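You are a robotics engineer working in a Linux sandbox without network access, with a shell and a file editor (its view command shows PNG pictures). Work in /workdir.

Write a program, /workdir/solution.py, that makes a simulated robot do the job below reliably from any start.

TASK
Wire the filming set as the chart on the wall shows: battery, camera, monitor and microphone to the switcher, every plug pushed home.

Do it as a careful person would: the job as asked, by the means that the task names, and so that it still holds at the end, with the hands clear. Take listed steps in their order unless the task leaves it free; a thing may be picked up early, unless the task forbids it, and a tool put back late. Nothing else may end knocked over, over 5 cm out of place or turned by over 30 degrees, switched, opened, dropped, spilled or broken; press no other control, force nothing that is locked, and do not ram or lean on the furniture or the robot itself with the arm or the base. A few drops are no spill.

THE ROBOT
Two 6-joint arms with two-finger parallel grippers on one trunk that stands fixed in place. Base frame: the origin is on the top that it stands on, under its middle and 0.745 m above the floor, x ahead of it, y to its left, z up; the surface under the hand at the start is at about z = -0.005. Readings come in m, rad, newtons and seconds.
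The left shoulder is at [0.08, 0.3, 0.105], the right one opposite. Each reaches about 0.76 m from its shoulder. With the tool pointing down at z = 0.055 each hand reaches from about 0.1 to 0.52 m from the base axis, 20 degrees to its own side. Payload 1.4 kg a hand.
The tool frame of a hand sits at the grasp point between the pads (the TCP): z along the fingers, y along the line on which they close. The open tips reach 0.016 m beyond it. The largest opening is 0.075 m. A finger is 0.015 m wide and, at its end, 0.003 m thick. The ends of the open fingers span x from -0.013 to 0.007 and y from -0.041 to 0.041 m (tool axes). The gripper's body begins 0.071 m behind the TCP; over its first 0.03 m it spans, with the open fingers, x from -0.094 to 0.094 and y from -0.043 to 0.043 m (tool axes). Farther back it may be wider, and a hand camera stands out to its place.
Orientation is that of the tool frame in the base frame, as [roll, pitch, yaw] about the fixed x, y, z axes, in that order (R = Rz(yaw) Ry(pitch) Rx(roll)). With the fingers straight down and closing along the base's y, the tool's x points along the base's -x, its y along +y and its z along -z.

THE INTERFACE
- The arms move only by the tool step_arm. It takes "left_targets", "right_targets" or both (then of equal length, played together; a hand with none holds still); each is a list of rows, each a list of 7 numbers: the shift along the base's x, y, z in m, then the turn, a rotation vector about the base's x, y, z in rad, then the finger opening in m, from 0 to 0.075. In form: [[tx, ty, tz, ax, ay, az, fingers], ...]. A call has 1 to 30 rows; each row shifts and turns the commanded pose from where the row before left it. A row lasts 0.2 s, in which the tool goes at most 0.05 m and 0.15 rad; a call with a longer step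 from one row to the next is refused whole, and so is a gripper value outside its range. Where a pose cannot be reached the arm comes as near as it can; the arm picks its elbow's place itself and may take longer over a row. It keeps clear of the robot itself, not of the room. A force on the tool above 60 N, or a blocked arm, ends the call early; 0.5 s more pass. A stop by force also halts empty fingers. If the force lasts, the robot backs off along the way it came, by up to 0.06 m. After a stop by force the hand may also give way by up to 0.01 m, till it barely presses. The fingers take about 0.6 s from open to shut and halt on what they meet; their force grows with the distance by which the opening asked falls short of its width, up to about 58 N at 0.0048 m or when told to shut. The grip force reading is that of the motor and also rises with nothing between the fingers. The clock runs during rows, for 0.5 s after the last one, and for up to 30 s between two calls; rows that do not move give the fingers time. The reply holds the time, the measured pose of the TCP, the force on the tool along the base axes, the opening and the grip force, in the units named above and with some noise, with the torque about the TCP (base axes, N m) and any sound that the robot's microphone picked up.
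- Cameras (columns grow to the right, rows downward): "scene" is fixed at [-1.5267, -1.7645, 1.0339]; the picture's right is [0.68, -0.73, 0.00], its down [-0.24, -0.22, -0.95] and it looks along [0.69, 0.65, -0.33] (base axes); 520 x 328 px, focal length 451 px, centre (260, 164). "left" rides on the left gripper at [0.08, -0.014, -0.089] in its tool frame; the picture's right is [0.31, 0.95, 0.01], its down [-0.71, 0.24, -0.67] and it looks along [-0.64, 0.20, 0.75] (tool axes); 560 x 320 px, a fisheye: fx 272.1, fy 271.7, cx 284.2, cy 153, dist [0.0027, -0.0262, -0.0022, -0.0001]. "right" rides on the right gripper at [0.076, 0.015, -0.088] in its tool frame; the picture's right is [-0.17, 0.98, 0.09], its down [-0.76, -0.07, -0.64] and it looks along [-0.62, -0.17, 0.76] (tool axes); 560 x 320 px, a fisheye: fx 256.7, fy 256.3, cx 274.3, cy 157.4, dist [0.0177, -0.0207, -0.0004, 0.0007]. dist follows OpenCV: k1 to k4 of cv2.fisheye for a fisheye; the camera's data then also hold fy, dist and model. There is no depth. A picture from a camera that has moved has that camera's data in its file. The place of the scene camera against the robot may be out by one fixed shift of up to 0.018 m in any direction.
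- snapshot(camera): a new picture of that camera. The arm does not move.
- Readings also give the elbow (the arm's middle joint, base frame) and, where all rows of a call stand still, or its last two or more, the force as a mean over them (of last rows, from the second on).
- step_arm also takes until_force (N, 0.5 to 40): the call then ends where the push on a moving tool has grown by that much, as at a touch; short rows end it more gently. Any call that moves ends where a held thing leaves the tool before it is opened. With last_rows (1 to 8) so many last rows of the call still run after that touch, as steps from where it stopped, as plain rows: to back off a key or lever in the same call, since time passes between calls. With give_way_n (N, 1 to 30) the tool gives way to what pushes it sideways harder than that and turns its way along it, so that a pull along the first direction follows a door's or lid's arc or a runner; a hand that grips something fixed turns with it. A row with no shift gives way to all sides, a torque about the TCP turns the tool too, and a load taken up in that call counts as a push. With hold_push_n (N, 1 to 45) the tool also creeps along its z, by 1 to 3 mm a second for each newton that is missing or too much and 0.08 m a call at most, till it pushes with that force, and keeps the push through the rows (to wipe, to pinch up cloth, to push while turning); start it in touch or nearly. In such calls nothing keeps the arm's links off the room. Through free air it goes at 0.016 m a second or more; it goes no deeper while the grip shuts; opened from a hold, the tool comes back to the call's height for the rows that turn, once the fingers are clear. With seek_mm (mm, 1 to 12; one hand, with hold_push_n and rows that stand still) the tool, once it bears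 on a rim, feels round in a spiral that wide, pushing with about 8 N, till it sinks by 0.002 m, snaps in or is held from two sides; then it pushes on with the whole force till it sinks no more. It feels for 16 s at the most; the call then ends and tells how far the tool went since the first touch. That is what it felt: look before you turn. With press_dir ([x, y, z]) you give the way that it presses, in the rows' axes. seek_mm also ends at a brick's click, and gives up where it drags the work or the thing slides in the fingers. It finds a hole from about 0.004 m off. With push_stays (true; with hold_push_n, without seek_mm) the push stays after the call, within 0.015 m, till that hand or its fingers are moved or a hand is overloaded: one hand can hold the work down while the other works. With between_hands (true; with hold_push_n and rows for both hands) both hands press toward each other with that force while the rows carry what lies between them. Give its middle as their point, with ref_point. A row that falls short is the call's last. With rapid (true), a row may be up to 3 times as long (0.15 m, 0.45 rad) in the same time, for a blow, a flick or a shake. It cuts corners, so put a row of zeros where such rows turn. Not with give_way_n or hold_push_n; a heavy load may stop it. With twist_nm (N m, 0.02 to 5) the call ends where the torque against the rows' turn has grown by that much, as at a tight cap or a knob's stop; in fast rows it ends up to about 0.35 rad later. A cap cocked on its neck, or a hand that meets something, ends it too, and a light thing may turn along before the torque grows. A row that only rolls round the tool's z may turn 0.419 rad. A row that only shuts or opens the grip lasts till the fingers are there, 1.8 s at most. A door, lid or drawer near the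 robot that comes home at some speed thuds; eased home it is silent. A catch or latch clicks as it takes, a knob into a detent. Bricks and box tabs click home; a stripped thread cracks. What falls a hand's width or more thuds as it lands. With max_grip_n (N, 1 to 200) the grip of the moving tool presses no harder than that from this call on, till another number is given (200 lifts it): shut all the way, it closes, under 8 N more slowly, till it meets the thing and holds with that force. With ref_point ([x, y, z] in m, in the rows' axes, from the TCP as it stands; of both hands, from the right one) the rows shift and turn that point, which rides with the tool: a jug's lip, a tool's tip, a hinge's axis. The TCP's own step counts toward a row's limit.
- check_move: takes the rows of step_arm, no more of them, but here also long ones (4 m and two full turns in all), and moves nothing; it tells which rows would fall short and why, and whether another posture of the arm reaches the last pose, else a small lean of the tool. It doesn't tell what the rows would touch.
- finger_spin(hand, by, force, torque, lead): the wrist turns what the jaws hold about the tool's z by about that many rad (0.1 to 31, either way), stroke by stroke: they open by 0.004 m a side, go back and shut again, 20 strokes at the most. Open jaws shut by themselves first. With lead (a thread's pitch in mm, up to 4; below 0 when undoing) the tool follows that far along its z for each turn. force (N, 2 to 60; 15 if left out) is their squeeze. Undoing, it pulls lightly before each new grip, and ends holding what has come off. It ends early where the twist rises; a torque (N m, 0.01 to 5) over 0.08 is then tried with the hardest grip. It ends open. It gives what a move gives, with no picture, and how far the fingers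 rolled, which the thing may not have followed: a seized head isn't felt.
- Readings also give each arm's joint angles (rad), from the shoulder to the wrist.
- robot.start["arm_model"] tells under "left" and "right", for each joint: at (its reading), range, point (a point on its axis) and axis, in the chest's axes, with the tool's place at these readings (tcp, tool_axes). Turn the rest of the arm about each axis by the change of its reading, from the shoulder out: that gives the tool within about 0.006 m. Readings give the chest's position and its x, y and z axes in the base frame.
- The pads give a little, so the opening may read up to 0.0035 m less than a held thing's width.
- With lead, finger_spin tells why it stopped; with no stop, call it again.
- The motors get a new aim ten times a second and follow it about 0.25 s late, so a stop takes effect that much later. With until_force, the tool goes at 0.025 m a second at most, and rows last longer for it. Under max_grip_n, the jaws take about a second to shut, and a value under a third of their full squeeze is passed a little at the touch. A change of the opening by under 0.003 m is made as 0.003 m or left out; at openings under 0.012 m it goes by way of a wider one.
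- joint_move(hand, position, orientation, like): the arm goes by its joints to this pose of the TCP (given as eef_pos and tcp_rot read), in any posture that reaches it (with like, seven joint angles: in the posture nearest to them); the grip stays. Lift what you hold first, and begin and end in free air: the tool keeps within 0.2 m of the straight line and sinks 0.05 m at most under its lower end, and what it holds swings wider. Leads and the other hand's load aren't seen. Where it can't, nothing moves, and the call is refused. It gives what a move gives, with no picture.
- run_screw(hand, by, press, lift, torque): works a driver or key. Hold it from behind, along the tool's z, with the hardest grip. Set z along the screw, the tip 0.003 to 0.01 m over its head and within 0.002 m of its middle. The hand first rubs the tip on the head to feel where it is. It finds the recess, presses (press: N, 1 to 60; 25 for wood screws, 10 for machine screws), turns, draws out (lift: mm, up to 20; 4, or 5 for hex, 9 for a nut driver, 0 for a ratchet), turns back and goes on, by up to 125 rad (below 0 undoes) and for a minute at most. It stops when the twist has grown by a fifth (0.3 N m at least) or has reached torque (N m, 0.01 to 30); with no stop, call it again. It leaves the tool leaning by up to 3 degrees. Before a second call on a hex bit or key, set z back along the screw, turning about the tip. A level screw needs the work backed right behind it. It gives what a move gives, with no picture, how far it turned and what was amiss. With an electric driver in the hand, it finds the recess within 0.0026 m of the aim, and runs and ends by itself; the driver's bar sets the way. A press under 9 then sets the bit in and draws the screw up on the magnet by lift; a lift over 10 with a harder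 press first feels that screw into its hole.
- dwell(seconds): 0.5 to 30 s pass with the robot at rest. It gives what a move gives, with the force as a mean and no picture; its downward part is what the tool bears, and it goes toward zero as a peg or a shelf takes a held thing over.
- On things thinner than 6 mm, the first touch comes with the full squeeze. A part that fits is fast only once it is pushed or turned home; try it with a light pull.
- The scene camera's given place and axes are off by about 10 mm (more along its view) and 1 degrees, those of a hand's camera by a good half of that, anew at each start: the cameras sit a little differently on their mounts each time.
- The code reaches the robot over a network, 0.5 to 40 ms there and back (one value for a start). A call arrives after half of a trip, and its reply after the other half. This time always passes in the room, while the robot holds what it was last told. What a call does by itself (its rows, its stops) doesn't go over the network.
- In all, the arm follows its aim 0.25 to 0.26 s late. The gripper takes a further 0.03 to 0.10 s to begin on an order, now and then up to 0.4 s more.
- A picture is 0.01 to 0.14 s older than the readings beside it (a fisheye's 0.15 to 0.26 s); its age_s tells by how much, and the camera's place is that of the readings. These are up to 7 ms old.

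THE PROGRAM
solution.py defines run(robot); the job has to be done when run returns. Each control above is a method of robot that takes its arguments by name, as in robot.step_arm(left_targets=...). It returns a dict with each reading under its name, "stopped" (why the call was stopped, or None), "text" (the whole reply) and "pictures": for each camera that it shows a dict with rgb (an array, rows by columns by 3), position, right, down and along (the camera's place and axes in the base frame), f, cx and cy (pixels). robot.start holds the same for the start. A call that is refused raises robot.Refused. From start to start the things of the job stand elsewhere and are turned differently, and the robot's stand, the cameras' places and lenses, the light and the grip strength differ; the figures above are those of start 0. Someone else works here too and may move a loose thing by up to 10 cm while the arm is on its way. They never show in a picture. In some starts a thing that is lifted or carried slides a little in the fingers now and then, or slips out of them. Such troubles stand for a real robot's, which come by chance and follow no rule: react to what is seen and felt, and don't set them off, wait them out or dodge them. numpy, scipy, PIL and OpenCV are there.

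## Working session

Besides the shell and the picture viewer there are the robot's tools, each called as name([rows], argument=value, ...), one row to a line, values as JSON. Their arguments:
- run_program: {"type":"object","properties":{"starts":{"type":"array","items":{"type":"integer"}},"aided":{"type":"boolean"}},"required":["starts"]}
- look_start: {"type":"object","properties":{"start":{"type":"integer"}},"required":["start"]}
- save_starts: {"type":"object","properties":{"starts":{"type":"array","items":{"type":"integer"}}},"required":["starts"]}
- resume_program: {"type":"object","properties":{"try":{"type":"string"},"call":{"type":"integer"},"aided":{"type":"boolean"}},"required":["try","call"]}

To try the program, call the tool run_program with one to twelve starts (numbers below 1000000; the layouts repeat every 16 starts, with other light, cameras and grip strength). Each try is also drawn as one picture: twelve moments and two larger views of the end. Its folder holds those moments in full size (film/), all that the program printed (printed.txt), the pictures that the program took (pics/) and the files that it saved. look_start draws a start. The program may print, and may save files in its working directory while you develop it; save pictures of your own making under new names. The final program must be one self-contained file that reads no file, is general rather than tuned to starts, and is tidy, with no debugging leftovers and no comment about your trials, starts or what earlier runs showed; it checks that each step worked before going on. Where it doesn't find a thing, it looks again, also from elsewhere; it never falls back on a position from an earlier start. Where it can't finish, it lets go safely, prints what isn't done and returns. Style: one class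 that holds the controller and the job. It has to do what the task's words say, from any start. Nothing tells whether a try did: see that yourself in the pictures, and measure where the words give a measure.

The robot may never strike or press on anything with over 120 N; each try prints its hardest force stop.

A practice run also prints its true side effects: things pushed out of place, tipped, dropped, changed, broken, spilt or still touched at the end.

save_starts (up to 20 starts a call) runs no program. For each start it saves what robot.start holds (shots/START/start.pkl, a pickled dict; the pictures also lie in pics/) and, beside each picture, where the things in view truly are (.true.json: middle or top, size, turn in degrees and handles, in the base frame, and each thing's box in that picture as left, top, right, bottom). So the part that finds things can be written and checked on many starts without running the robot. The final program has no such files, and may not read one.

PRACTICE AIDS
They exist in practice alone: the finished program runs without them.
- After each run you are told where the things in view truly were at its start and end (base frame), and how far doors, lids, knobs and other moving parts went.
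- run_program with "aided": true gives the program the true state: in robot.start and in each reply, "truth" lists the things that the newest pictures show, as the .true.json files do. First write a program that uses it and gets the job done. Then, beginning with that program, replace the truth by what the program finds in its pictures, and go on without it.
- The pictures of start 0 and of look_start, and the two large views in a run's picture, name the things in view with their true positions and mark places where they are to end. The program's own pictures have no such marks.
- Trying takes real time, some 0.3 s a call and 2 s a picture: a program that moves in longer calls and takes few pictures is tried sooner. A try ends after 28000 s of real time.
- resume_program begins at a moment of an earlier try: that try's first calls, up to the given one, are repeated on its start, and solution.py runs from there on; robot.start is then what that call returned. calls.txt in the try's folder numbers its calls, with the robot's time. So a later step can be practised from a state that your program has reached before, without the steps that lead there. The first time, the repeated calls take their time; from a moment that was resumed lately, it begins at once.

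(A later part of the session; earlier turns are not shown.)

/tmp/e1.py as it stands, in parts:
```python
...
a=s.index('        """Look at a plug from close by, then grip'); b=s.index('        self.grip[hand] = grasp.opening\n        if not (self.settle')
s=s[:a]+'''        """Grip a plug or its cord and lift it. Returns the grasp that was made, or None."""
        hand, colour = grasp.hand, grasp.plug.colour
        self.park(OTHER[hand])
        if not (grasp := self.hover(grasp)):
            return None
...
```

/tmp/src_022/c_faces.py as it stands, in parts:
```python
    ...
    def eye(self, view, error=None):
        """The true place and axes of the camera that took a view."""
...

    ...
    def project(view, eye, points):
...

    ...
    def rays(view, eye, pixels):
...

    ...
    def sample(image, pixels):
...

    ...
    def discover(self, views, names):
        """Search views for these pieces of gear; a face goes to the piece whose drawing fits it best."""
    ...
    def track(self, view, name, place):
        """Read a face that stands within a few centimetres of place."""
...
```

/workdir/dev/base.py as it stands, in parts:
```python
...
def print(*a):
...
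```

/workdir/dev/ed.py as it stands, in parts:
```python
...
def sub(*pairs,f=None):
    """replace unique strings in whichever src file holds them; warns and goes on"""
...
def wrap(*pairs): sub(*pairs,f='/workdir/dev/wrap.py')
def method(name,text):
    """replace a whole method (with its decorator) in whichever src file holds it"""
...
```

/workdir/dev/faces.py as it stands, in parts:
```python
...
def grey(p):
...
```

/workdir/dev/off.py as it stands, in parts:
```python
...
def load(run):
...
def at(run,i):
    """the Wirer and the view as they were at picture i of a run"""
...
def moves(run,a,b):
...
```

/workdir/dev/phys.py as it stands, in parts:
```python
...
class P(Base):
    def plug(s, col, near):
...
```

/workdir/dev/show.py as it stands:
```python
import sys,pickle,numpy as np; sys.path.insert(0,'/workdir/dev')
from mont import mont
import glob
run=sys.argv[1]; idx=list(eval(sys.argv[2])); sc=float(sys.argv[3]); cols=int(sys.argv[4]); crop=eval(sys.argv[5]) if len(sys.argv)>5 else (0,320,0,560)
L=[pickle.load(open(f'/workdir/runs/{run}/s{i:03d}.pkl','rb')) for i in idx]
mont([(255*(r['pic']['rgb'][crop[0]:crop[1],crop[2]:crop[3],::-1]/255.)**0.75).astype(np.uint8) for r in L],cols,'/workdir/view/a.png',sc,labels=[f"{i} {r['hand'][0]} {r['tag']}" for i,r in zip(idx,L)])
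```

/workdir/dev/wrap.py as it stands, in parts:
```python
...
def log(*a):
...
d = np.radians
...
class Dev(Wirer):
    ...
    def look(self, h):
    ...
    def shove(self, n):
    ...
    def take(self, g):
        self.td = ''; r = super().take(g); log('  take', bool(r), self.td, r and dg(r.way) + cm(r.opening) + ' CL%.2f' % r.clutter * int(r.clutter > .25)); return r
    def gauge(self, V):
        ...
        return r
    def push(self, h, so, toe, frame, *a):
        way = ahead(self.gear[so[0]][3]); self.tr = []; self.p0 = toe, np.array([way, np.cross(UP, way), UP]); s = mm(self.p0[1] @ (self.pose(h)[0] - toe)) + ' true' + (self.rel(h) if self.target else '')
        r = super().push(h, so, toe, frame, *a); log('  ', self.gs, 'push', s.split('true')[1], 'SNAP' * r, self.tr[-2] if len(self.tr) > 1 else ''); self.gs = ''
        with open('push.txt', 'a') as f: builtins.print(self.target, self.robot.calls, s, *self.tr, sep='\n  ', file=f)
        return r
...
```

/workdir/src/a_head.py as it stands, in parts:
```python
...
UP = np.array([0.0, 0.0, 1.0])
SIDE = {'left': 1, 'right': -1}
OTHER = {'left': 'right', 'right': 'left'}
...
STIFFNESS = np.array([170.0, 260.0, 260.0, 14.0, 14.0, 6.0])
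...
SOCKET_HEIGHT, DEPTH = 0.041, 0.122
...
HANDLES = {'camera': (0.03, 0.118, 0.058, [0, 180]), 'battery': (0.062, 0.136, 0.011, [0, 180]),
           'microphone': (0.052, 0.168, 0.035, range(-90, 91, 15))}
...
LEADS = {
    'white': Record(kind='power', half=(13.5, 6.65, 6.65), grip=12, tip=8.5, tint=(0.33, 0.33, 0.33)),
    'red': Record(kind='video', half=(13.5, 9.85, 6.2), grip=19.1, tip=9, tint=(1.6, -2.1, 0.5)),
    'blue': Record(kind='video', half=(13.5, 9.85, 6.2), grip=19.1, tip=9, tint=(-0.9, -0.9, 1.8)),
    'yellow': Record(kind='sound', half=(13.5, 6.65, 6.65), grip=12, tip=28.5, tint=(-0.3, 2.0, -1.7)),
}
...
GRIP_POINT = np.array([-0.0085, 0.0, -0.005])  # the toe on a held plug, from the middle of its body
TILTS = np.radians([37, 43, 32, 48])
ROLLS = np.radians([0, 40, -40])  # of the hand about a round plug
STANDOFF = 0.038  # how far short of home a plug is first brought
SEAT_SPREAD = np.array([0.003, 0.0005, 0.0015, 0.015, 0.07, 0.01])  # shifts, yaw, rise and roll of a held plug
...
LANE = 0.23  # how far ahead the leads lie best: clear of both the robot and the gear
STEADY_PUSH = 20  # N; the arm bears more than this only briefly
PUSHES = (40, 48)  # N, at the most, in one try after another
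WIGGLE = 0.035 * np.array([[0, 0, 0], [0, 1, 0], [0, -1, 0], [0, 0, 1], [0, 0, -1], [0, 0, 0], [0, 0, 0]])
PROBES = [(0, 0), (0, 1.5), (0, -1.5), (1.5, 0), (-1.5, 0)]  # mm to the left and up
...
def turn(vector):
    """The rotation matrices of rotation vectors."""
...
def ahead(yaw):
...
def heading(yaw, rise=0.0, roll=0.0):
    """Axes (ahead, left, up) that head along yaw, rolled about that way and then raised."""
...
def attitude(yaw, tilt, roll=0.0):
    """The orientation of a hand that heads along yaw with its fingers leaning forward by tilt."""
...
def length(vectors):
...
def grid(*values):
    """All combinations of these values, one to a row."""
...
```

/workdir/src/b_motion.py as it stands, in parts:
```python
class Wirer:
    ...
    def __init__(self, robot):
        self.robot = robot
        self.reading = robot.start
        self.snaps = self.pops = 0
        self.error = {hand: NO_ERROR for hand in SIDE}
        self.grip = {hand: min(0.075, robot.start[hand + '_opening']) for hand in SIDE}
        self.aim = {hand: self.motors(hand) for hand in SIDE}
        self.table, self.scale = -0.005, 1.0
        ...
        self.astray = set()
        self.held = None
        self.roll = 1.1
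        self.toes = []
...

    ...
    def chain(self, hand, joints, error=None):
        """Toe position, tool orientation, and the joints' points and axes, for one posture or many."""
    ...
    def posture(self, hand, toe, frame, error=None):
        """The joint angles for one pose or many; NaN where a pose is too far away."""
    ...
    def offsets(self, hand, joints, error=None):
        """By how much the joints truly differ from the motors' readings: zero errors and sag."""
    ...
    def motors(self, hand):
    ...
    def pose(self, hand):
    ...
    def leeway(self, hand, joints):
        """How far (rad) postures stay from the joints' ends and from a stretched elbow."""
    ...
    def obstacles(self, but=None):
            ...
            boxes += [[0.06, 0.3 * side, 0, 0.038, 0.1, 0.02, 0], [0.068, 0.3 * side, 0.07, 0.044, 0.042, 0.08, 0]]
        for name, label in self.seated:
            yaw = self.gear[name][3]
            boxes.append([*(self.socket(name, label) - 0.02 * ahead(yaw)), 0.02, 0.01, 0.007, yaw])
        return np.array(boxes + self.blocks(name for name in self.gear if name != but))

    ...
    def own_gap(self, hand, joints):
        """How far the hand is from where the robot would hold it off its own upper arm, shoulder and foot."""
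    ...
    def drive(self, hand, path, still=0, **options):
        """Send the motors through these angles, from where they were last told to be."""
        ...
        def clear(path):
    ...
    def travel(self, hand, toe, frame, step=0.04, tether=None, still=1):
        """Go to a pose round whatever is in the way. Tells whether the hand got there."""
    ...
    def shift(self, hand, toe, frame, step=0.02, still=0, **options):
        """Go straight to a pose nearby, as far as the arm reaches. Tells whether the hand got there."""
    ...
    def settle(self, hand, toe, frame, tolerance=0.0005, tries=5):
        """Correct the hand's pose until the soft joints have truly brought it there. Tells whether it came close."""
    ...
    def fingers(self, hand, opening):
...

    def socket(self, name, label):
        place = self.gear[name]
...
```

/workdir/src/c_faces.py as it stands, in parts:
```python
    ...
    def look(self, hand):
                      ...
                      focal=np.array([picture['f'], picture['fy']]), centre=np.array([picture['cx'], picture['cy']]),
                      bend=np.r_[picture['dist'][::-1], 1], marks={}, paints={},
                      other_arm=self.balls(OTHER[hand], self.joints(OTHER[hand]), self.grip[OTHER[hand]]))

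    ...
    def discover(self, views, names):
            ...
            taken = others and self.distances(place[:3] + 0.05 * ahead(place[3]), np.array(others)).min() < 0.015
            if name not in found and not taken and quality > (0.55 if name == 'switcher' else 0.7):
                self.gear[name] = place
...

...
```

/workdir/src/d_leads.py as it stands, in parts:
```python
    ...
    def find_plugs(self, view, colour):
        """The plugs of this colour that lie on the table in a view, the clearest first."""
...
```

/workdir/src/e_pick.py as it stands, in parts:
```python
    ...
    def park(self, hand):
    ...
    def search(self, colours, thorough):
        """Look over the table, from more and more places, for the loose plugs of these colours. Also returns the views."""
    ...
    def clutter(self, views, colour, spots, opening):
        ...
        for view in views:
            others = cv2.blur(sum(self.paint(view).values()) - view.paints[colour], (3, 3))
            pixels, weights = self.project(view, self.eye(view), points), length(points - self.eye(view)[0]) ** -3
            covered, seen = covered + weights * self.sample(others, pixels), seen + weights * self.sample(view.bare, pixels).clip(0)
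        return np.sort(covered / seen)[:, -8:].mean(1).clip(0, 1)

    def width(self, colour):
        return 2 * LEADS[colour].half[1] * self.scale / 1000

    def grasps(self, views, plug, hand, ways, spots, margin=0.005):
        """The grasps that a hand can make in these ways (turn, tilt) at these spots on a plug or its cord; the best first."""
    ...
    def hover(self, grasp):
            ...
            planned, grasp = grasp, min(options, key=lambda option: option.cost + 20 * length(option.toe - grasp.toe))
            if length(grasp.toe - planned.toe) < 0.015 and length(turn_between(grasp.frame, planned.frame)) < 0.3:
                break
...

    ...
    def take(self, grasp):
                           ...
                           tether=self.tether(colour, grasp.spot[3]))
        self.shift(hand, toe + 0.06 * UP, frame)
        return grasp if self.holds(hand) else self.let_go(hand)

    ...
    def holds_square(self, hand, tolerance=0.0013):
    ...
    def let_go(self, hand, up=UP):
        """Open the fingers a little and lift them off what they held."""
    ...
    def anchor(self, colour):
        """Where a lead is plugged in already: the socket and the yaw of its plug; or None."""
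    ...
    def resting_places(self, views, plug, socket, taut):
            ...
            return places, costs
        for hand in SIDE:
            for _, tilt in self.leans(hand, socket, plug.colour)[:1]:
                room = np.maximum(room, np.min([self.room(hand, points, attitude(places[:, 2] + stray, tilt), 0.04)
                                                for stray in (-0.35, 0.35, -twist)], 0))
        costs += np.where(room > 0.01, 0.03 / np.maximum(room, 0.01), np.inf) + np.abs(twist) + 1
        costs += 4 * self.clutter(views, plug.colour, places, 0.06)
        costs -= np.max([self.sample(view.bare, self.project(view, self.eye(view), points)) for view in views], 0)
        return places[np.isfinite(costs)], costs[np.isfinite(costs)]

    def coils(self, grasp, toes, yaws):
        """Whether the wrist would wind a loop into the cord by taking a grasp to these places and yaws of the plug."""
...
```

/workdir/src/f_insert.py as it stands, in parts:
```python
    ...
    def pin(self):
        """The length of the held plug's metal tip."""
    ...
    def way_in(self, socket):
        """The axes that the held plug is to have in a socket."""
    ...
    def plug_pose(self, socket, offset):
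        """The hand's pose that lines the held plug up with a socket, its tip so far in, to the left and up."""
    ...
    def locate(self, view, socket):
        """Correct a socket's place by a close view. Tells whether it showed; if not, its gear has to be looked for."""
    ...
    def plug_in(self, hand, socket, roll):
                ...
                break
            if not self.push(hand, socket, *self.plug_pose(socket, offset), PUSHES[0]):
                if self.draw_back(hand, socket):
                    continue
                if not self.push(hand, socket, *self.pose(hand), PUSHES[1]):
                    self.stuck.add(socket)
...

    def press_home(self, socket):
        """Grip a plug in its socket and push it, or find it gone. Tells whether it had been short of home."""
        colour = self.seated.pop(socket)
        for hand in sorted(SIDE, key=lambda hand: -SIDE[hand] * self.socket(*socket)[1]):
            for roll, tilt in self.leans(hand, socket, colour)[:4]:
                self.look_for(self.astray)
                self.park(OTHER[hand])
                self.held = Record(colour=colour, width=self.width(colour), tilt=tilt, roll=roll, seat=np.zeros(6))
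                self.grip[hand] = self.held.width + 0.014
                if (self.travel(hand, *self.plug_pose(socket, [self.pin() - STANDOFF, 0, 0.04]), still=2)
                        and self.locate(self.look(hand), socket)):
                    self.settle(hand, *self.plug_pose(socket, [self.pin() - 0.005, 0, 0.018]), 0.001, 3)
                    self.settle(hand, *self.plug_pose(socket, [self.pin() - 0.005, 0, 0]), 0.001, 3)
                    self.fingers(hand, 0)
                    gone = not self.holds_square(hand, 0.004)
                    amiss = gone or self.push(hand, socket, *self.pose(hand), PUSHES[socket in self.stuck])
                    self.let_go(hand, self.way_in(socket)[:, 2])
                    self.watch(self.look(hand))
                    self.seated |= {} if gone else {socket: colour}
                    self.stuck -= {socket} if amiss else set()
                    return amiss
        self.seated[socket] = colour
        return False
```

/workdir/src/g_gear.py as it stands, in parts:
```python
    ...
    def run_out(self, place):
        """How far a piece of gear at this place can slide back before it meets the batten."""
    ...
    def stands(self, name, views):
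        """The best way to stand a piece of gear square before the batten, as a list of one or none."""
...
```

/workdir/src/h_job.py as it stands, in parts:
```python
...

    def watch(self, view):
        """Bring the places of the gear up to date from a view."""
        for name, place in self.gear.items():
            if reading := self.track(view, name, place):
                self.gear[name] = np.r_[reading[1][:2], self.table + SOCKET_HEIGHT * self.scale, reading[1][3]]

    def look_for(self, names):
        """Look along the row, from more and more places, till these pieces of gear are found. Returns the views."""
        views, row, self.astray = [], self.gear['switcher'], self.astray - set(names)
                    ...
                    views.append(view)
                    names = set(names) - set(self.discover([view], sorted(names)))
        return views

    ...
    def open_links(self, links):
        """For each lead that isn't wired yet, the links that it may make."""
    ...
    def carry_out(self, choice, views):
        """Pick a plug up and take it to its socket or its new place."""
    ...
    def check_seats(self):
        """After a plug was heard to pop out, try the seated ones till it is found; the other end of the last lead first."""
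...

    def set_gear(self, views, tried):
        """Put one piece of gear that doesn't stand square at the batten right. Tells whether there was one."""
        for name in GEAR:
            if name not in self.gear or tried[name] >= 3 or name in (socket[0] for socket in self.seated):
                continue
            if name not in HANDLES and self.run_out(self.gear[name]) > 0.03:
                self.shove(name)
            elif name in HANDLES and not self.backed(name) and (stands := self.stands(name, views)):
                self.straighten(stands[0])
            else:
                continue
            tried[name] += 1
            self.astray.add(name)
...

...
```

```bash
cd /workdir && for r in runs/022_* runs/027_* runs/03[02]_*; do echo -n "${r#runs/0??_start}: "; awk '/^DO call/{c=substr($7,1,1)} /SNAP/{match($0,/SNAP [0-9]+/); printf "%s%s ",c,substr($0,RSTART+5,RLENGTH-5)} END{print ""}' $r/log.txt; done | awk 'NF>5' | paste - - | cut -c1-120
```

```text
0: b8 b6 r10 r10 w10 w10 y20 y14 	1: b8 b10 r10 r8 y8 y10 w6 w8 
10: b10 b10 r14 r14 w14 w10 y18 y10 	11: b20 b12 r24 r14 w20 w12 y24 y24 
15: b12 b10 w12 w20 y24 y24 r20 r14 	2: r6 r8 b6 w8 w8 y6 y10 y12 
3: b20 r16 r16 y24 y24 w24 w20 	12: b6 b8 y8 y10 r8 r8 w6 
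13: b12 b18 w20 w18 y18 y24 r16 r14 	14: b10 b8 r10 r10 y12 y14 w8 w10 
4: b12 b12 r14 r12 y12 y18 w12 w14 	6: b24 b18 r20 r16 y24 y24 
7: r12 r14 b14 b16 w18 w16 y24 y24 	8: b8 b10 w12 w10 r12 r6 y8 y10 
9: r8 r10 w8 w8 b10 b8 y12 	19: b12 b12 r10 r14 w12 w20 y24 y14 
21: b24 b24 r14 r24 w28 w24 y28 y24 	22: b12 b16 r10 r12 w18 w12 y16 y14 
25: w24 w24 r18 r24 b20 b16 y20 	28: b16 b14 w20 w18 r6 r14 y24 y24 
16: b14 b14 r24 r10 y14 y18 w18 w10 	17: b8 b12 r10 r12 w8 w10 y16 y10 
18: b14 b14 w32 w24 r16 r14 y28 y24 	20: b12 b14 r16 r24 w18 w20 y24 y24 
23: b16 b14 w6 w10 r8 r16 y16 y24 	24: b8 b12 w14 w12 y24 y18 r14 r14 
25: w14 w24 b20 b18 r18 r24 y20 y36 	26: b10 b10 w10 w10 r10 r8 y18 y10 
27: b10 b10 r14 r14 w14 w8 y18 y14 	29: b18 b20 y24 w28 w20 r18 r20 r24 
31: b18 b18 w18 w24 y24 y24 r18 r18 	
```

```bash
cd /workdir/dev && python - <<'E'
from off import *
T=lambda i: pickle.load(open(f'/workdir/runs/032_start27/s{i:03d}.pkl','rb'))['o']['t']
moves('032_start27',T(63)+6,T(64))
E
python show.py 032_start27 "[62,63,64,57,76,78]" 0.75 3
```

```text
499 l 2 [302.1 125.4  -1.4] [ -29.    9.  122.   50.    3. -104.] cl 46 [-1.  1.  0.] op 2.6 
500 l 3 [302.4 124.7  56.9] [ -29.    4.  113.   63.    3. -105.] cl 62 [ 1.  1. -2.] op 2.6 
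503 l 11 [268.4 230.6  28.8] [ -7.  -8. 132.  52.  -1. -59.] cl 91 [ 2. -4.  1.] op 2.6 
507 l 4 [302.2 266.8   9.2] [  4.   2. 128.  47.  -4. -48.] cl 55 [  2. -13.   1.] op 2.6 
508 l 2 [301.3 271.1  -2.4] [  4.   3. 129.  44.  -3. -47.] cl 46 [  4. -18.  14.] op 2.6 
509 l 2 [297.3 273.8  -3.4] [  4.   3. 130.  45.  -2. -47.] cl 48 [  4. -14.  13.] op 15.7 
510 l 5 [293.4 284.6  41.1] [  5.  -2. 123.  56.   0. -46.] cl 73 [  5. -13.  -2.] op 15.4 
514 l 15 [203.2 139.6 117.9] [-52.  -2. 106.  78.  12. -36.] cl 104 [ 0.  0. -1.] op 74.6 
```

View /workdir/view/a.png

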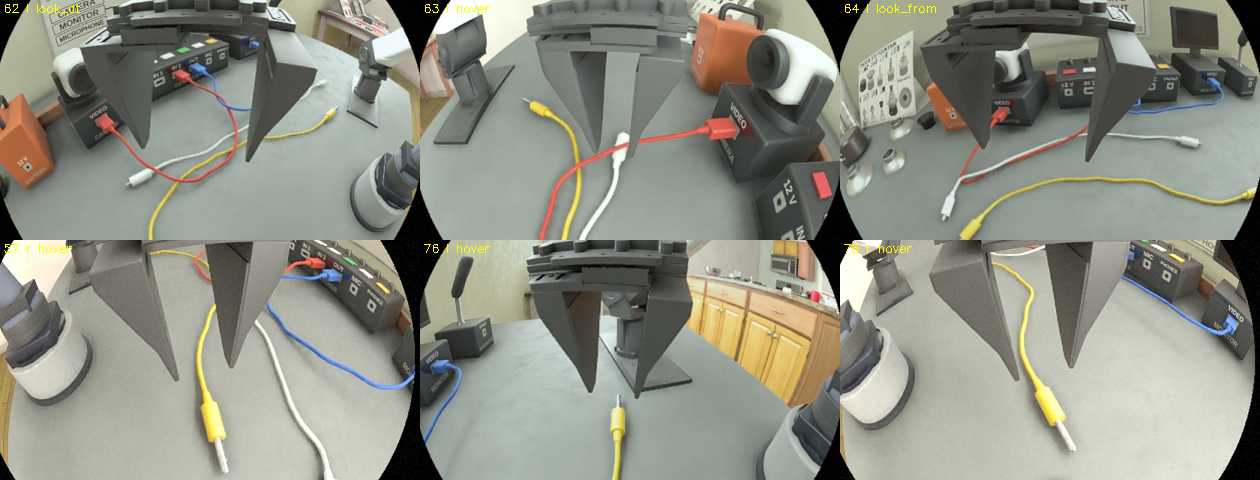

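```bash
cd /workdir/dev && cat ../src/d_leads.py; OMP_NUM_THREADS=1 python - <<'E'
from off import *
for i,way in ((57,[np.pi,.05]),(76,[0,.55]),(78,[np.pi,.05])):
    w,v=at('032_start27',i); P=w.find_plugs(v,'yellow'); print(i,[(np.round(p.place*[1e3,1e3,57.3,1]),round(p.score,2)) for p in P],[np.round(t['centre'],3) for t in v.rec['truth'] if t['name']=='yellow plug'])
    if P: print(len(w.grasps([v],P[0],v.hand,way+grid([0,-.15,.15,-.3,.3],[0]),[P[0].place],.001)))
E
grep -A2 "yellow \[13" ../runs/032_start27/log.txt | cut -c1-150 | grep -v "==>" | head -8
```

```text
    # ---------------------------------------------------------------- finding the leads

    def cover(self, view, eye, solids):
        """The pixels that convex solids cover, each given by points on its surface."""
        mask = np.zeros(view.grey.shape, np.uint8)
        for points in solids:
            points = points[(points - eye[0]) @ eye[1][:, 2] > 0.25 * length(points - eye[0])]
            if len(points):
                cv2.fillConvexPoly(mask, cv2.convexHull(self.project(view, eye, points).round().astype(np.int32)), 1)
        return mask > 0

    @staticmethod
    def skin(centres, radii):
        ways = grid(*[[-1, -0.001, 1]] * 3)
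        return (centres[:, None] + radii[:, None, None] * ways / length(ways)[:, None]).reshape(-1, 3)

    @staticmethod
    def lattice(box, count, margin=0.0):
        return box[:3] + grid(*[np.linspace(-1, 1, count)] * 3) * (box[3:6] + margin) @ turn(-UP * box[6])

    def finger_cover(self, view, sides=(1, -1), margin=0.0015):
        finger = self.skin(FINGER_BALLS[:, :3] - TOE + [0, view.opening / 2, 0], FINGER_BALLS[:, 3] + margin)
        return self.cover(view, self.eye_on_hand(view.hand), [finger * [1, side, 1] for side in sides])

    def paint(self, view):
        """Work out where a view shows the table, and how much each pixel there looks like each lead."""
        if view.paints:
            return view.paints
        eye, solids = self.eye(view), []
        rays = self.rays(view, eye, np.stack(np.meshgrid(*map(np.arange, view.grey.shape[::-1])), -1))
        view.ranges = (eye[0][2] - self.table - 0.006) / np.maximum(-rays[..., 2], 1e-3)
        view.ground = eye[0] + rays * view.ranges[..., None]
        for boxes, lowest in ((self.obstacles(), 0.012), (self.blocks({'battery'} & set(self.gear)), 0)):
            solids += [np.maximum(self.lattice(np.array(box), 5, 0.003), [-1, -1, self.table + lowest]) for box in boxes]
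        centres, radii = view.other_arm
        solids += [self.skin(centres[part], radii[part]) for part in np.split(np.arange(len(radii)), [11, 22, 35])]
        bare = ((view.ranges < 0.55) & (rays[..., 2] < -0.3) & (cv2.erode(view.rgb.max(2), np.ones((5, 5))) > 12)
                & ~self.cover(view, eye, solids) & ~self.finger_cover(view))
        view.bare = bare.astype(np.float32)
        rgb = view.rgb / (np.median(view.rgb[bare], 0) if bare.any() else 128)
        view.tones = {colour: rgb @ np.float32(lead.tint) for colour, lead in LEADS.items()}
        for colour, tone in view.tones.items():
            view.paints[colour] = np.clip(4 * tone / (rgb.max(2) + 0.15) - 0.8, 0, 1) * bare
        light = usual = rgb.min(2)
        filled = np.where(bare, np.maximum(light, 0.85), cv2.dilate(light * bare, np.ones((9, 9))))
        for size in (91, 61, 41, 27, 19):
            wide = cv2.morphologyEx(filled, cv2.MORPH_OPEN, np.ones((size, size)))
            usual = np.where(size > np.minimum(0.028 * view.focal[0] / view.ranges, 90), wide, usual)
        usual = np.maximum(1.06 * usual, cv2.medianBlur(np.uint8(np.where(bare, 100 * light.clip(0.85, 2.5), 100)), 61) / np.float32(100))
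        step = np.maximum(cv2.dilate(light, np.ones((5, 5))) / usual - 1, 0.28)
        coloured = cv2.dilate(sum(view.paints.values()) - view.paints['white'], np.ones((3, 3)))
        view.tones['white'] = 1.5 * np.where(coloured > 0.3, 1.1 * usual, light)
        view.paints['white'] = np.clip(2 * (light / usual - 1) / step - 0.5, 0, 1) * bare
        view.covered = np.maximum(1 - view.bare, sum(view.paints.values()))
        return view.paints

    def plug_shape(self, colour):
        """Points on the edges of a plug's body: x towards its tip, y to the left, z up."""
        half = np.array(LEADS[colour].half)
        if LEADS[colour].kind == 'video':
            signs, ways = grid(*[[-1, 1]] * 3), grid(*[[0, 1]] * 3)[1:]
            points = signs[:, None] * (half - 1.8 + 1.8 * ways / length(ways)[:, None])
        else:
            points = half * np.array([np.c_[np.full(24, end), circle(24)] for end in (-1, 1)])
        return points.reshape(-1, 3) * self.scale / 1000

    def outline(self, view, eye, points, count):
        """Pixels along the outlines of sets of points, with their outward normals and the length each stands for."""
        pixels = self.project(view, eye, points)
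        corners = np.take_along_axis(pixels, np.argmax(pixels @ circle(24).T, -2)[..., None], -2)[..., None, :]
        sides = np.roll(corners, -1, -3) - corners
        spans = length(sides) + 1e-9
        return corners + sides * (np.arange(count)[:, None] + 0.5) / count, sides[..., ::-1] * [1, -1] / spans[..., None], spans / count

    def lying(self, view, colour, poses):
        """Middles and edge points of plugs that show over a spot (x, y) with some yaw, rise, roll and gap to the table."""
        points = self.plug_shape(colour) @ np.swapaxes(heading(*poses[:, 2:4].T) @ heading(0, 0, poses[:, 4]), 1, 2)
        eye, heights = self.eye(view)[0], self.table + np.abs(poses[:, 5:]) - points[..., 2:].min(1)
        sights = np.c_[poses[:, :2], np.full(len(poses), self.table + 0.0065)] - eye
        middles = (eye + sights * (heights - eye[2]) / sights[:, 2:])[:, None]
        return middles, middles + points

    def plug_score(self, view, colour, poses):
        """How well the outlines of plugs in these poses fit a view, up to 1."""
        eye, paint, tone = self.eye(view), self.paint(view)[colour], view.tones[colour]
        middles, points = self.lying(view, colour, poses)
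        pixels, normals, spans = self.outline(view, eye, points, 4)
        normals *= max(1.2, 0.0008 * view.focal[0] / length(middles[0, 0] - eye[0]))
        step = self.sample(tone, pixels - normals) - self.sample(tone, pixels + normals)
        inward = self.project(view, eye, middles + 0.003 * UP)[:, None] - pixels
        filled = self.sample(paint, pixels + inward * (0.55 if colour == 'white' else 0.3))
        scores = np.average(np.mean(step / np.hypot(step, 0.15) - 0.5 * (1 - filled), 2), 1, spans[..., 0])
        return scores - np.abs(poses[:, 3:]) @ [0.05, 0.02, 2]

    def ridge(self, view, colour, points, yaws):
        """How clearly a cord shows behind these points, running along these yaws, and how far it would be hidden there."""
        eye, paints = self.eye(view), self.paint(view)
        line = points * [1, 1, 0] + (self.table + 0.004) * UP - np.linspace(0.006, 0.018, 5)[:, None, None] * ahead(yaws)
        flank = np.cross(line - eye[0], ahead(yaws))
        flank *= 0.007 / length(flank)[..., None]
        middle, *flanks = (self.sample(paints[colour], self.project(view, eye, line + side * flank)) for side in (0, 1, -1))
        hidden = self.sample(view.covered, self.project(view, eye, line)) - middle
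        return (middle - np.maximum(*flanks)).mean(0), hidden.mean(0)

    def trace(self, views, colour, place):
        """Follow the cord from a plug for as long as it shows: x, y, the yaw back to the plug, and the way from it."""
        point, yaw = np.r_[place[:2], 0] - 0.02 * ahead(place[2]), place[2]
        cord, bends, blind = [], np.radians(np.arange(-88, 89, 4)), 0
        for behind in np.arange(0.03, 0.415, 0.01):
            seen, hidden = np.max([self.ridge(view, colour, point, yaw + bends) for view in views], 0)
            best = np.argmax(np.convolve(seen, [0.1, 0.25, 0.3, 0.25, 0.1], 'same') - 0.2 * np.abs(bends) - 0.3 * (np.abs(bends) > 0.7))
            blind = 0 if seen[best] > 0.45 else blind + 1
            if seen[best] + hidden[best] < 0.3 or blind > 3:
                break
            yaw += bends[best]
            point = point - 0.01 * ahead(yaw)
            cord += [[*point[:2], yaw, behind]] * (not blind)
        return np.reshape(cord, (-1, 4))

    def find_end(self, views, colour):
        """A stand-in for a plug that doesn't show: the end of its cord, away from its socket. A list of one or none."""
        anchor, ends = self.anchor(colour), []
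        for view in views:
            points = np.repeat(view.ground[self.paint(view)[colour] > 0.8][::15][:2500], 12, 0)
            yaws = np.arange(len(points)) * np.pi / 12
            for seed in np.argsort(-self.ridge(view, colour, points, yaws)[0])[:1] if len(points) else []:
                for yaw in yaws[seed] + [0, np.pi]:
                    for x, y, back, _ in self.trace(views, colour, np.r_[points[seed, :2], yaw])[-1:]:
                        place = np.r_[[x, y] - 0.02 * ahead(back)[:2], back + np.pi, 0]
                        cord = self.trace(views, colour, place)
                        score = 0.01 * min(len(cord), 15) + (length(place[:2] - anchor[0][:2]) if anchor else 0)
                        ends += [Record(colour=colour, place=place, score=score, cord=cord, rolled=False, seen=False)] * (len(cord) > 9)
        return self.distinct(ends)[:1]

    def find_spots(self, view, colour, spot):
        """Where a close view shows the cord at, before and behind a spot that was seen from afar."""
        aside, twist = grid(np.arange(-0.04, 0.0405, 0.0005), np.radians(np.arange(-40, 41, 4))).T
        yaws, spots = spot[2] + twist, []
        for along in np.arange(max(-0.02, 0.04 - spot[3]), 0.025, 0.01):
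            points = np.r_[spot[:2], 0] - along * ahead(spot[2]) + np.outer(aside, ahead(spot[2] + np.pi / 2))
            seen = np.mean([self.ridge(view, colour, points + lead * ahead(yaws), yaws)[0] for lead in (0.006, 0.018)], 0)
            best = np.argmax(cv2.blur(seen.reshape(-1, 21), (5, 9)).ravel() - 5 * np.abs(aside))
            spots += [[*points[best, :2], yaws[best], spot[3] + along]] * int(seen[best] > 0.6)
        return np.reshape(spots, (-1, 4))

    def find_plugs(self, view, colour):
        """The plugs of this colour that lie on the table in a view, the clearest first."""
        paint, plugs = self.paint(view)[colour], []
        depth = cv2.distanceTransform((paint > 0.5).astype(np.uint8), cv2.DIST_L2, 5) * view.ranges / view.focal[0]
        for _ in range(25):
            pixel = np.unravel_index(np.argmax(depth), depth.shape)
            if depth[pixel] < (0.003 if colour == 'white' else 0.004):
                break
            depth[length(view.ground - view.ground[pixel]) < 0.02] = 0
            fits = partial(self.plug_score, view, colour)
            score, pose = climb(fits, np.r_[view.ground[pixel][:2], 0, 0, 0, 0], FLAT_SPREAD, count=120)
            if (0.55 if colour == 'white' else 0.2) < score < 0.9:
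                better, other = climb(fits, pose, ASKEW_SPREAD, rounds=16)
                score, pose = (better - 0.03, other) if better - 0.03 > score else (score, pose)
            middle, yaws = self.lying(view, colour, pose[None])[0][0, 0], pose[2] + [0, np.pi]
            necks = middle - np.multiply.outer(np.outer([1, -1], np.linspace(0.017, 0.025, 5)), heading(*pose[2:4])[:, 0])
            necks = self.sample(paint, self.project(view, self.eye(view), necks)).mean(1)
            cords = [self.trace([view], colour, np.r_[pose[:2], yaw]) for yaw in yaws]
            rear = np.argmax([min(len(cord), 6) for cord in cords] + necks * (1 if colour == 'white' else 10))
            if score > 0.6 and (len(cords[rear]) >= 2 or colour != 'white' and necks[rear] > 0.6):
                score += 0.01 * min(len(cords[rear]), 6) - 0.6 * max(view.ranges[pixel] - 0.3, 0)
                plugs.append(Record(colour=colour, place=np.r_[middle[:2], yaws[rear], 0], score=score, cord=cords[rear],
                                    rolled=LEADS[colour].kind == 'video' and abs(pose[4]) > 0.4, seen=True, pose=pose))
        return self.distinct(plugs)

    @staticmethod
    def distinct(plugs):
        kept = []
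        for plug in sorted(plugs, key=lambda plug: -plug.score):
            if all(length(plug.place[:2] - other.place[:2]) > 0.025 for other in kept):
                kept.append(plug)
        return kept
57 [(array([ 137., -139.,  254.,    0.]), np.float64(0.93)), (array([-105.,  -80.,  262.,    0.]), np.float64(0.8)), (array([-103.,  -55., -277.,    0.]), np.float64(0.7)), (array([ -65.,  -67., -281.,    0.]), np.float64(0.64)), (array([219., 224.,  69.,   0.]), np.float64(0.63))] [array([0.2 , 0.25, 0.  ]), array([ 0.13, -0.15,  0.  ])]
10
76 [(array([ 133., -142.,  256.,    0.]), np.float64(0.93))] [array([ 0.13, -0.15,  0.  ])]
10
78 [(array([ 136., -140., -107.,    0.]), np.float64(0.91))] [array([0.2 , 0.26, 0.  ]), array([ 0.13, -0.15,  0.  ])]
10
DO call 247 #57 t444 right yellow [138 -126] <-103> way <-180 3>  lay [230 -400]<-90> cost 17.1
  take False  None
--
DO call 355 #76 t634 left yellow [136 -138] <-118> way <0 32>  lay [320 -120]<-24> cost 18.3
  take False  None
--
DO call 359 #78 t647 right yellow [134 -137] <-117> way <-180 3>  lay [230 -400]<-90> cost 17.7
  take False  None
```

```bash
cd /workdir/dev && OMP_NUM_THREADS=1 python - <<'E'
from off import *
ims=[]
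for i,way in ((57,[np.pi,.05]),(76,[0,.55]),(78,[np.pi,.05])):
    w,v=at('032_start27',i); P=w.find_plugs(v,'yellow')
    print([round(g.clutter,2) for g in w.grasps([v],P[0],v.hand,way+grid([0,-.15,.15,-.3,.3],[0]),[P[0].place],.001)])
    c=w.project(v,w.eye(v),np.r_[P[0].place[:2],w.table+.006]).astype(int); print(v.rgb[c[1],c[0]],np.median(v.rgb[v.bare>0],0),{k:round(float(p[c[1],c[0]]),2) for k,p in v.paints.items()})
    s=np.s_[150:320,200:400]; ims.append(np.vstack([v.rgb[s][...,::-1],255*np.dstack([v.paints[k] for k in('white','yellow','red')])[s]]))
cv2.imwrite('../view/a.png',np.hstack(ims))
E
```

```text
[np.float64(0.7), np.float64(0.82), np.float64(0.81), np.float64(0.81), np.float64(0.86), np.float64(0.85), np.float64(0.94), np.float64(0.89), np.float64(0.88), np.float64(0.87)]
[254.44 254.21 101.33] [160.98 162.66 148.35] {'white': 0.0, 'red': 0.0, 'blue': 0.0, 'yellow': 1.0}
[np.float64(0.75), np.float64(0.75), np.float64(0.82), np.float64(0.81), np.float64(0.81), np.float64(0.8), np.float64(0.82), np.float64(0.85), np.float64(0.83), np.float64(0.86)]
[227.01 227.99 108.23] [135.   147.8  136.71] {'white': 0.0, 'red': 0.0, 'blue': 0.0, 'yellow': 1.0}
[np.float64(0.62), np.float64(0.65), np.float64(0.67), np.float64(0.65), np.float64(0.68), np.float64(0.66), np.float64(0.72), np.float64(0.77), np.float64(0.7), np.float64(0.79)]
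[254.91 236.32  51.02] [176.38 178.22 162.03] {'white': 0.0, 'red': 0.0, 'blue': 0.0, 'yellow': 1.0}[ WARN:0@4.387] global loadsave.cpp:1063 imwrite_ Unsupported depth image for selected encoder is fallbacked to CV_8U.
```

View /workdir/view/a.png

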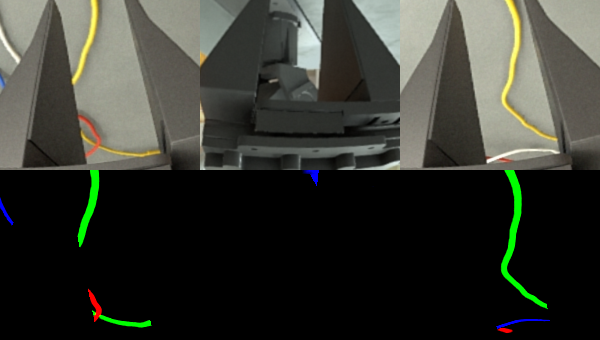

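```bash
cd /workdir/dev && OMP_NUM_THREADS=1 python - <<'E' 2>/dev/null
from off import *
ims=[]
for i in (57,76,78):
    w,v=at('032_start27',i); P=w.find_plugs(v,'yellow'); c=w.project(v,w.eye(v),np.r_[P[0].place[:2],w.table+.006]).astype(int)
    s=np.s_[max(0,c[1]-45):max(0,c[1]-45)+90,c[0]-35:c[0]+35]; ims+=[v.rgb[s][...,::-1],255*np.dstack([v.paints[k] for k in('white','yellow','red')])[s]]
cv2.imwrite('../view/a.png',cv2.resize(np.hstack(ims),None,fx=2,fy=2))
E
```

```text
(no output)
```

View /workdir/view/a.png

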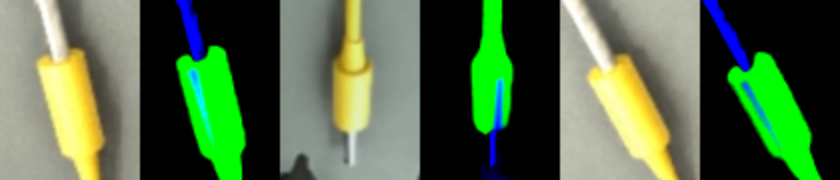

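```bash
cd /workdir/dev && cat > e15.py <<'E'
from ed import *
sub(
# memory
'''        rays = self.rays(view, eye, np.stack(np.meshgrid(*map(np.arange, view.grey.shape[::-1])), -1))
        view.ranges = (eye[0][2] - self.table - 0.006) / np.maximum(-rays[..., 2], 1e-3)
        view.ground = eye[0] + rays * view.ranges[..., None]
''','''        rays = self.rays(view, eye, np.stack(np.meshgrid(*map(np.arange, view.grey.shape[::-1])), -1))
        view.ranges = np.float32((eye[0][2] - self.table - 0.006) / np.maximum(-rays[..., 2], 1e-3))
        view.ground = np.float32(eye[0] + rays * view.ranges[..., None])
''',
'''marks={}, paints={},''','''marks={}, paints={}, others={},''',
'''    def plug_shape(self, colour):''','''    def other_leads(self, view, colour):
        """How much each pixel looks like any lead but this one, whose own glints don't count."""
        if colour not in view.others:
            own = self.paint(view)[colour]
            beside = 1 - cv2.morphologyEx(own, cv2.MORPH_CLOSE, np.ones((9, 9)))
            view.others[colour] = cv2.blur((sum(view.paints.values()) - own) * beside, (3, 3))
        return view.others[colour]

    def plug_shape(self, colour):''',
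'''            others = cv2.blur(sum(self.paint(view).values()) - view.paints[colour], (3, 3))
''','',
'''            covered, seen = covered + weights * self.sample(others, pixels), seen + weights * self.sample(view.bare, pixels).clip(0)
''','''            covered = covered + weights * self.sample(self.other_leads(view, colour), pixels)
            seen = seen + weights * self.sample(view.bare, pixels).clip(0)
''',
# withdrawing from under a wired cord
'''    def width(self, colour):''','''    def overlap(self, views, plug, spot):
        """By how much a lead that is held at this spot reaches on under a wired cord, which it would hook."""
        tip = (LEADS[plug.colour].half[0] + LEADS[plug.colour].tip) * self.scale / 1000
        backs = np.arange(-tip, spot[3] - 0.005, 0.002)
        line = np.r_[spot[:2], self.table + 0.005] + np.outer(spot[3] - backs, ahead(spot[2]))
        crossed = np.zeros(len(backs), bool)
        for view, colour in product(views, set(self.seated.values()) - {plug.colour}):
            paint, sides = self.paint(view)[colour], np.outer([0.011, -0.011], ahead(spot[2] + np.pi / 2))
            beside = self.sample(paint, self.project(view, self.eye(view), line + sides[:, None]))
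            crossed |= cv2.dilate(beside, np.ones((1, 15))).min(0) > 0.6
        return (backs[crossed] + tip).max(initial=0)

    def width(self, colour):''',
'''            if length(grasp.toe - planned.toe) < 0.015 and''','''            grasp.overlap = self.overlap([view], plug, grasp.spot) if grasp.spot[3] < 0.115 else 0
            if length(grasp.toe - planned.toe) < 0.015 and''',
'''        self.shift(hand, toe + 0.06 * UP, frame)
        return grasp''','''        back = toe + 0.015 * UP - grasp.overlap * ahead(grasp.spot[2])
        if grasp.overlap and self.room(hand, back, frame, grasp.width) > 0 and self.shift(hand, back, frame):
            toe = back - 0.01 * UP
        self.shift(hand, toe + 0.06 * UP, frame)
        return grasp''',
# gear
'''        for name, label in self.seated:
            yaw = self.gear[name][3]
            boxes.append([*(self.socket(name, label) - 0.02 * ahead(yaw)), 0.02, 0.01, 0.007, yaw])
''','''        for name, label in self.seated:
            yaw = self.gear[name][3]
            boxes += [[*(self.socket(name, label) - 0.02 * ahead(yaw)), 0.02, 0.01, 0.007, yaw]] * (name != but)
''',
'''quality > (0.55 if name == 'switcher' else 0.7)''','''quality > (0.55 if name == 'switcher' or self.plugged(name) else 0.7)''',
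'''    def socket(self, name, label):''','''    def plugged(self, name):
        return any(socket[0] == name for socket in self.seated)

    def socket(self, name, label):''',
'''            if name not in self.gear or tried[name] >= 3 or name in (socket[0] for socket in self.seated):
                continue
            if name not in HANDLES and self.run_out(self.gear[name]) > 0.03:
                self.shove(name)
            elif name in HANDLES and not self.backed(name) and (stands := self.stands(name, views)):
''','''            if name not in self.gear or self.tried[name] >= 3:
                continue
            amiss = self.run_out(self.gear[name]) > 0.04 if self.plugged(name) else not self.backed(name)
            if name not in HANDLES and not self.plugged(name) and self.run_out(self.gear[name]) > 0.03:
                self.shove(name)
            elif name in HANDLES and amiss and (stands := self.stands(name, views)):
''',
'''    def set_gear(self, views, tried):''','''    def set_gear(self, views):''',
'''            tried[name] += 1''','''            self.tried[name] += 1''',
'''        self.held = None
''','''        self.tried = Counter()
        self.held = None
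''',
'''                    names = set(names) - set(self.discover([view], sorted(names)))
''','''                    names = set(names) - set(self.discover([view], sorted(names))) - set(filter(self.plugged, self.watch(view)))
''',
# leans
'''ROLLS = np.radians([0, 40, -40])  # of the hand about a round plug
''','''FIRM_TILTS = np.radians([56, 52, 48, 43, 37, 32])  # the flatter the hand lies, the harder its wrist can push
ROLLS = np.radians([40, -40])  # of the hand about a round plug
''',
'''STEADY_PUSH = 20  # N; the arm bears more than this only briefly
PUSHES = (40, 48)  # N, at the most, in one try after another
''','''STEADY_PUSH, HARDEST_PUSH = 20, 40  # N; the arm bears more than the first only briefly
MOST_GIVE = 0.41  # rad; a joint that is held back by more counts as blocked
''',
'''        for hand in SIDE:
            for _, tilt in self.leans(hand, socket, plug.colour)[:1]:
                room = np.maximum(room, np.min([self.room(hand, points, attitude(places[:, 2] + stray, tilt), 0.04)
                                                for stray in (-0.35, 0.35, -twist)], 0))
''','''        for hand, _, tilt in self.hands_for(socket, plug.colour):
            room = np.maximum(room, np.min([self.room(hand, points, attitude(places[:, 2] + stray, tilt), 0.04)
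                                            for stray in (-0.35, 0.35, -twist)], 0))
''',
'''        for hand in SIDE:
            for roll, tilt in self.leans(hand, socket, plug.colour)[:1]:
                for grasp in self.grasps(views, plug, hand, grid([0, -0.15, 0.15], [tilt]), places)[:1]:
                    grasp.kind, grasp.goals, grasp.way, grasp.roll = 'plug', [], grasp.way * [0, 1], roll
                    grasp.cost += 4 * self.coils(grasp, self.socket(*socket), self.gear[socket[0]][3]) + 3 * plug.rolled
                    moves.append(grasp)
''','''        for hand, roll, tilt in self.hands_for(socket, plug.colour):
            for grasp in self.grasps(views, plug, hand, grid([0, -0.15, 0.15], [tilt]), places)[:1]:
                grasp.kind, grasp.goals, grasp.way, grasp.roll = 'plug', [], grasp.way * [0, 1], roll
                grasp.cost += 4 * self.coils(grasp, self.socket(*socket), self.gear[socket[0]][3]) + 3 * plug.rolled
                moves.append(grasp)
        for hand in SIDE:
''',
'''*self.plug_pose(socket, offset), PUSHES[0]):''','''*self.plug_pose(socket, offset), inside=False):''',
'''*self.pose(hand), PUSHES[1]):''','''*self.pose(hand), inside=True):''',
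)
method('watch','''
    def watch(self, view):
        """Bring the places of the gear up to date from a view. Returns the names of the pieces that showed."""
        readings = {name: reading for name, place in self.gear.items() if (reading := self.track(view, name, place))}
        for name, (_, place) in readings.items():
            self.gear[name] = np.r_[place[:2], self.table + SOCKET_HEIGHT * self.scale, place[3]]
        return set(readings)
''')
method('leans','''
    def leans(self, hand, socket, colour, rolls, tilts):
        """Those of these rolls and tilts at which a hand can push a plug home in this socket, the best first."""
        place, leans = self.gear[socket[0]], grid(rolls, tilts)
        ways, frames = heading(place[3], roll=leans[:, 0]), attitude(place[3], leans[:, 1], leans[:, 0])
        home, opening = self.socket(*socket) + ways @ (GRIP_POINT - [0.0135, 0, 0]), self.width(colour) + 0.01
        before, backed = (home + ways @ [way, 0, 0] for way in (-0.01 - LEADS[colour].tip / 1000, min(0.055, self.run_out(place))))
        room = np.min([self.room(hand, home, frames, opening),
                       self.room(hand, home + ways @ [-STANDOFF, 0, 0.04], frames, opening) + 0.002,
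                       self.room(hand, backed, frames, opening, but=socket[0]) + 0.004,
                       self.own_gap(hand, np.nan_to_num(self.posture(hand, before, frames))) - 0.004], 0)
        good = (room > 0.002) & (self.leeway(hand, self.posture(hand, backed + 0.025 * ways[..., 0], frames)) > 0.05)
        good &= (leans[:, 0] == 0) | (LEADS[colour].kind != 'video')
        return [(hand, *leans[i]) for i in np.argsort(-np.minimum(room, 0.007), kind='stable') if good[i]]

    def hands_for(self, socket, colour):
        """The hands that can serve a socket, each with its best roll and tilt. They are rolled only if none can do without."""
        level, rolled = ([lean for hand in SIDE for lean in self.leans(hand, socket, colour, rolls, TILTS)[:1]]
                         for rolls in ([0], ROLLS))
        return level or rolled
''')
method('press','''
    def give(self, hand, joints, forces):
        """By how much the soft joints give way when the fingers push with these forces."""
        toes, frames, points, axes = self.chain(hand, joints)
        levers = (toes + frames @ [-0.007, 0, -0.003])[..., None, :] - points
        return np.sum(np.cross(levers, forces[..., None, :]) * axes, -1) / STIFFNESS

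    def strength(self, hand, toe, frame, yaw):
        """The hardest push along yaw that the arm bears in a pose."""
        give = self.give(hand, np.nan_to_num(self.posture(hand, toe, frame)), ahead(yaw) - 0.12 * UP)
        return min(HARDEST_PUSH, MOST_GIVE / np.abs(give).max())

    def press(self, hand, toes, frames, forces):
        """Go through one pose or several while pushing with these forces, by aiming the soft joints beyond them."""
        toes, forces, _ = np.broadcast_arrays(np.atleast_2d(toes), forces, frames[..., 0])
        joints = self.posture(hand, toes, frames)
        if self.leeway(hand, joints).min() < -0.02:
            return False
        goals = joints - self.offsets(hand, joints - self.error[hand][:6]) + self.give(hand, joints, forces)
        return self.drive(hand, np.vstack([np.linspace(a, b, 3 + int(np.abs(b - a).max() / 0.06))[1:]
                                           for a, b in zip([self.aim[hand], *goals], goals)]), still=2)
''')
method('push','''
    def push(self, hand, socket, toe, frame, inside):
        """Push the held plug in, harder while nothing yields, and for longer if it is inside. Tells whether it snapped home."""
        place, snaps, force, patience = self.gear[socket[0]], self.snaps, 2, 2 + 2 * inside
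        yaw, left = place[3], min(0.1, self.run_out(place)) + self.pin() + 0.03
        self.aim[hand], most = self.motors(hand), self.strength(hand, toe, frame, yaw)
        while patience and left > 0 and self.holds_square(hand, 0.004) and self.snaps == snaps:
            frames, forces = frame, [force]
            if force > STEADY_PUSH:
                frames, forces = turn(WIGGLE @ heading(-yaw)) @ frame, [force] * (len(WIGGLE) - 1) + [STEADY_PUSH]
            if not self.press(hand, toe + 0.0005 * ahead(yaw), frames, np.outer(forces, ahead(yaw) - 0.12 * UP)):
                force = most = force - 2
                patience -= 1
                continue
            gone, aside, _ = (self.pose(hand)[0] - toe) @ heading(yaw)
            aside -= np.clip(aside, -0.003, 0.003)
            swivel = -aside / (DEPTH + 0.02)  # gear that squares itself on the batten turns about its rear
            toe, frame, yaw = toe + heading(yaw) @ [gone, aside, 0], turn(swivel * UP) @ frame, yaw + swivel
            patience -= int(force == most and gone < 0.001)
            force = min(most, force + (gone < 0.002) * (2 if force < STEADY_PUSH else 4))
            left -= max(gone, 0)
        self.press(hand, *self.pose(hand), 0 * UP)
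        depth = self.pin() if self.snaps > snaps else inside * 0.8 * self.pin()
        self.gear[socket[0]] = np.r_[place[:3], yaw]
        self.gear[socket[0]][:2] += (self.tip(hand) - depth * ahead(yaw) - self.socket(*socket))[:2]
        return self.snaps > snaps
''')
method('press_home','''
    def press_home(self, socket):
        """Grip a plug in its socket anew and push it firmly, or find it gone. Tells whether it had been short of home."""
        self.look_for(self.astray)
        colour, yaw = self.seated.pop(socket), self.gear[socket[0]][3]
        leans = [lean for hand in SIDE for roll in (0, *ROLLS) for lean in self.leans(hand, socket, colour, [roll], FIRM_TILTS)[:1]]
        leans.sort(key=lambda lean: 5 * abs(lean[1]) - self.strength(lean[0], self.socket(*socket), attitude(yaw, lean[2], lean[1]), yaw))
        for hand, roll, tilt in 2 * leans[:2]:
            self.look_for(self.astray)
            self.park(OTHER[hand])
            self.held = Record(colour=colour, width=self.width(colour), tilt=tilt, roll=roll, seat=np.zeros(6))
            self.grip[hand] = self.held.width + 0.014
            if (self.travel(hand, *self.plug_pose(socket, [self.pin() - STANDOFF, 0, 0.04]), still=2)
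                    and self.locate(self.look(hand), socket)):
                for above in (0.018, 0):
                    self.settle(hand, *self.plug_pose(socket, [0.8 * self.pin() - 0.002, 0, above]), 0.001, 3)
                self.fingers(hand, 0)
                gone = not self.holds_square(hand, 0.004)
                amiss = gone or self.push(hand, socket, *self.pose(hand), inside=socket in self.stuck)
                self.let_go(hand, self.way_in(socket)[:, 2])
                self.watch(self.look(hand))
                self.seated |= {} if gone else {socket: colour}
                self.stuck -= {socket} if amiss else set()
                return amiss
        self.seated[socket] = colour
        return False
''')
method('wire','''
    def advance(self, leads, thorough):
        """Look round and do the most promising thing for these leads. Tells whether there was any."""
        self.look_for(self.astray)
        plugs, views = self.search(leads, thorough)
        while self.set_gear(views):
            views.clear()
            self.look_for(self.astray)
            plugs, views = self.search(leads, thorough)
        choices = [choice for colour in leads for link in leads[colour] for choice in self.choices(views, plugs[colour], link)]
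        for choice in choices:
            key = len(self.seated), choice.plug.colour, choice.socket, choice.kind, choice.on_cord, choice.hand
            choice.keys = key[:4], key
        if choices:
            choice = min(choices, key=lambda choice: choice.cost + 1.25 * sum(self.tried[key] for key in choice.keys))
            self.tried.update(choice.keys)
            self.carry_out(choice, views)
            if choice.socket in self.stuck:
                self.press_home(choice.socket)
        self.check_seats()
        return bool(choices)

    def wire(self, links):
        """Work on till all links are made or nothing helps, finishing a lead before beginning the next."""
        fruitless, most, at_a_loss = 0, 0, False
        while (leads := self.open_links(links)) and fruitless < 20:
            begun = {colour: leads[colour] for colour in leads if self.anchor(colour)}
            at_a_loss = not self.advance(begun if begun and fruitless < 10 else leads, at_a_loss or fruitless % 4 == 3)
            fruitless = 0 if len(self.seated) > most else fruitless + 1 + 2 * at_a_loss
            most = max(most, len(self.seated))
        for socket in list(self.stuck):
            self.press_home(socket)
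''')
wrap('''    def push(self, h, so, toe, frame, *a):''','''    def push(self, h, so, toe, frame, **a):''','''super().push(h, so, toe, frame, *a)''','''super().push(h, so, toe, frame, **a)''',
'''* int(r.clutter > .25))''','''* int(r.clutter > .25) + ' BACK%.0f' % (r.overlap * 1e3) * bool(r.overlap))''')
E
python e15.py; cat > t39.py <<'E'
from off import *
from t35 import S
import re
# overlap at every hover that led to a take; gear unseen in searches
for r in sys.argv[1:]:
    s=r[9:]+':'
    L=open(f'/workdir/runs/{r}/log.txt').read()
    for m in re.finditer(r'DO call \d+ #(\d+) t\d+ \w+ (\w+) \[(-?\d+) (-?\d+)\] <(-?\d+)> way <[^>]*> (?:cord(\d+))?.*\n.*take True',L):
        i,col=int(m[1]),m[2]; w,v=at(r,i); spot=np.array([int(m[3])/1e3,int(m[4])/1e3,d(int(m[5])),int(m[6] or 0)/100])
        if w.seated and spot[3]<.115:
            o=w.overlap([v],Record(colour=col),spot)
            if o: s+=' #%d%s%.0f>%.0f'%(i,col[0],spot[3]*100,o*1e3)
    print(s)
E
OMP_NUM_THREADS=1 python t39.py 032_start{16,17,18,20,23,24,25,26,27,29,31}
```

```text
16:
17:
18:
20:
23:
24: #76w8>74 #87w8>80
25: #64b4>36
26:
27:
29: #48w4>32 #154w4>28
31:
```

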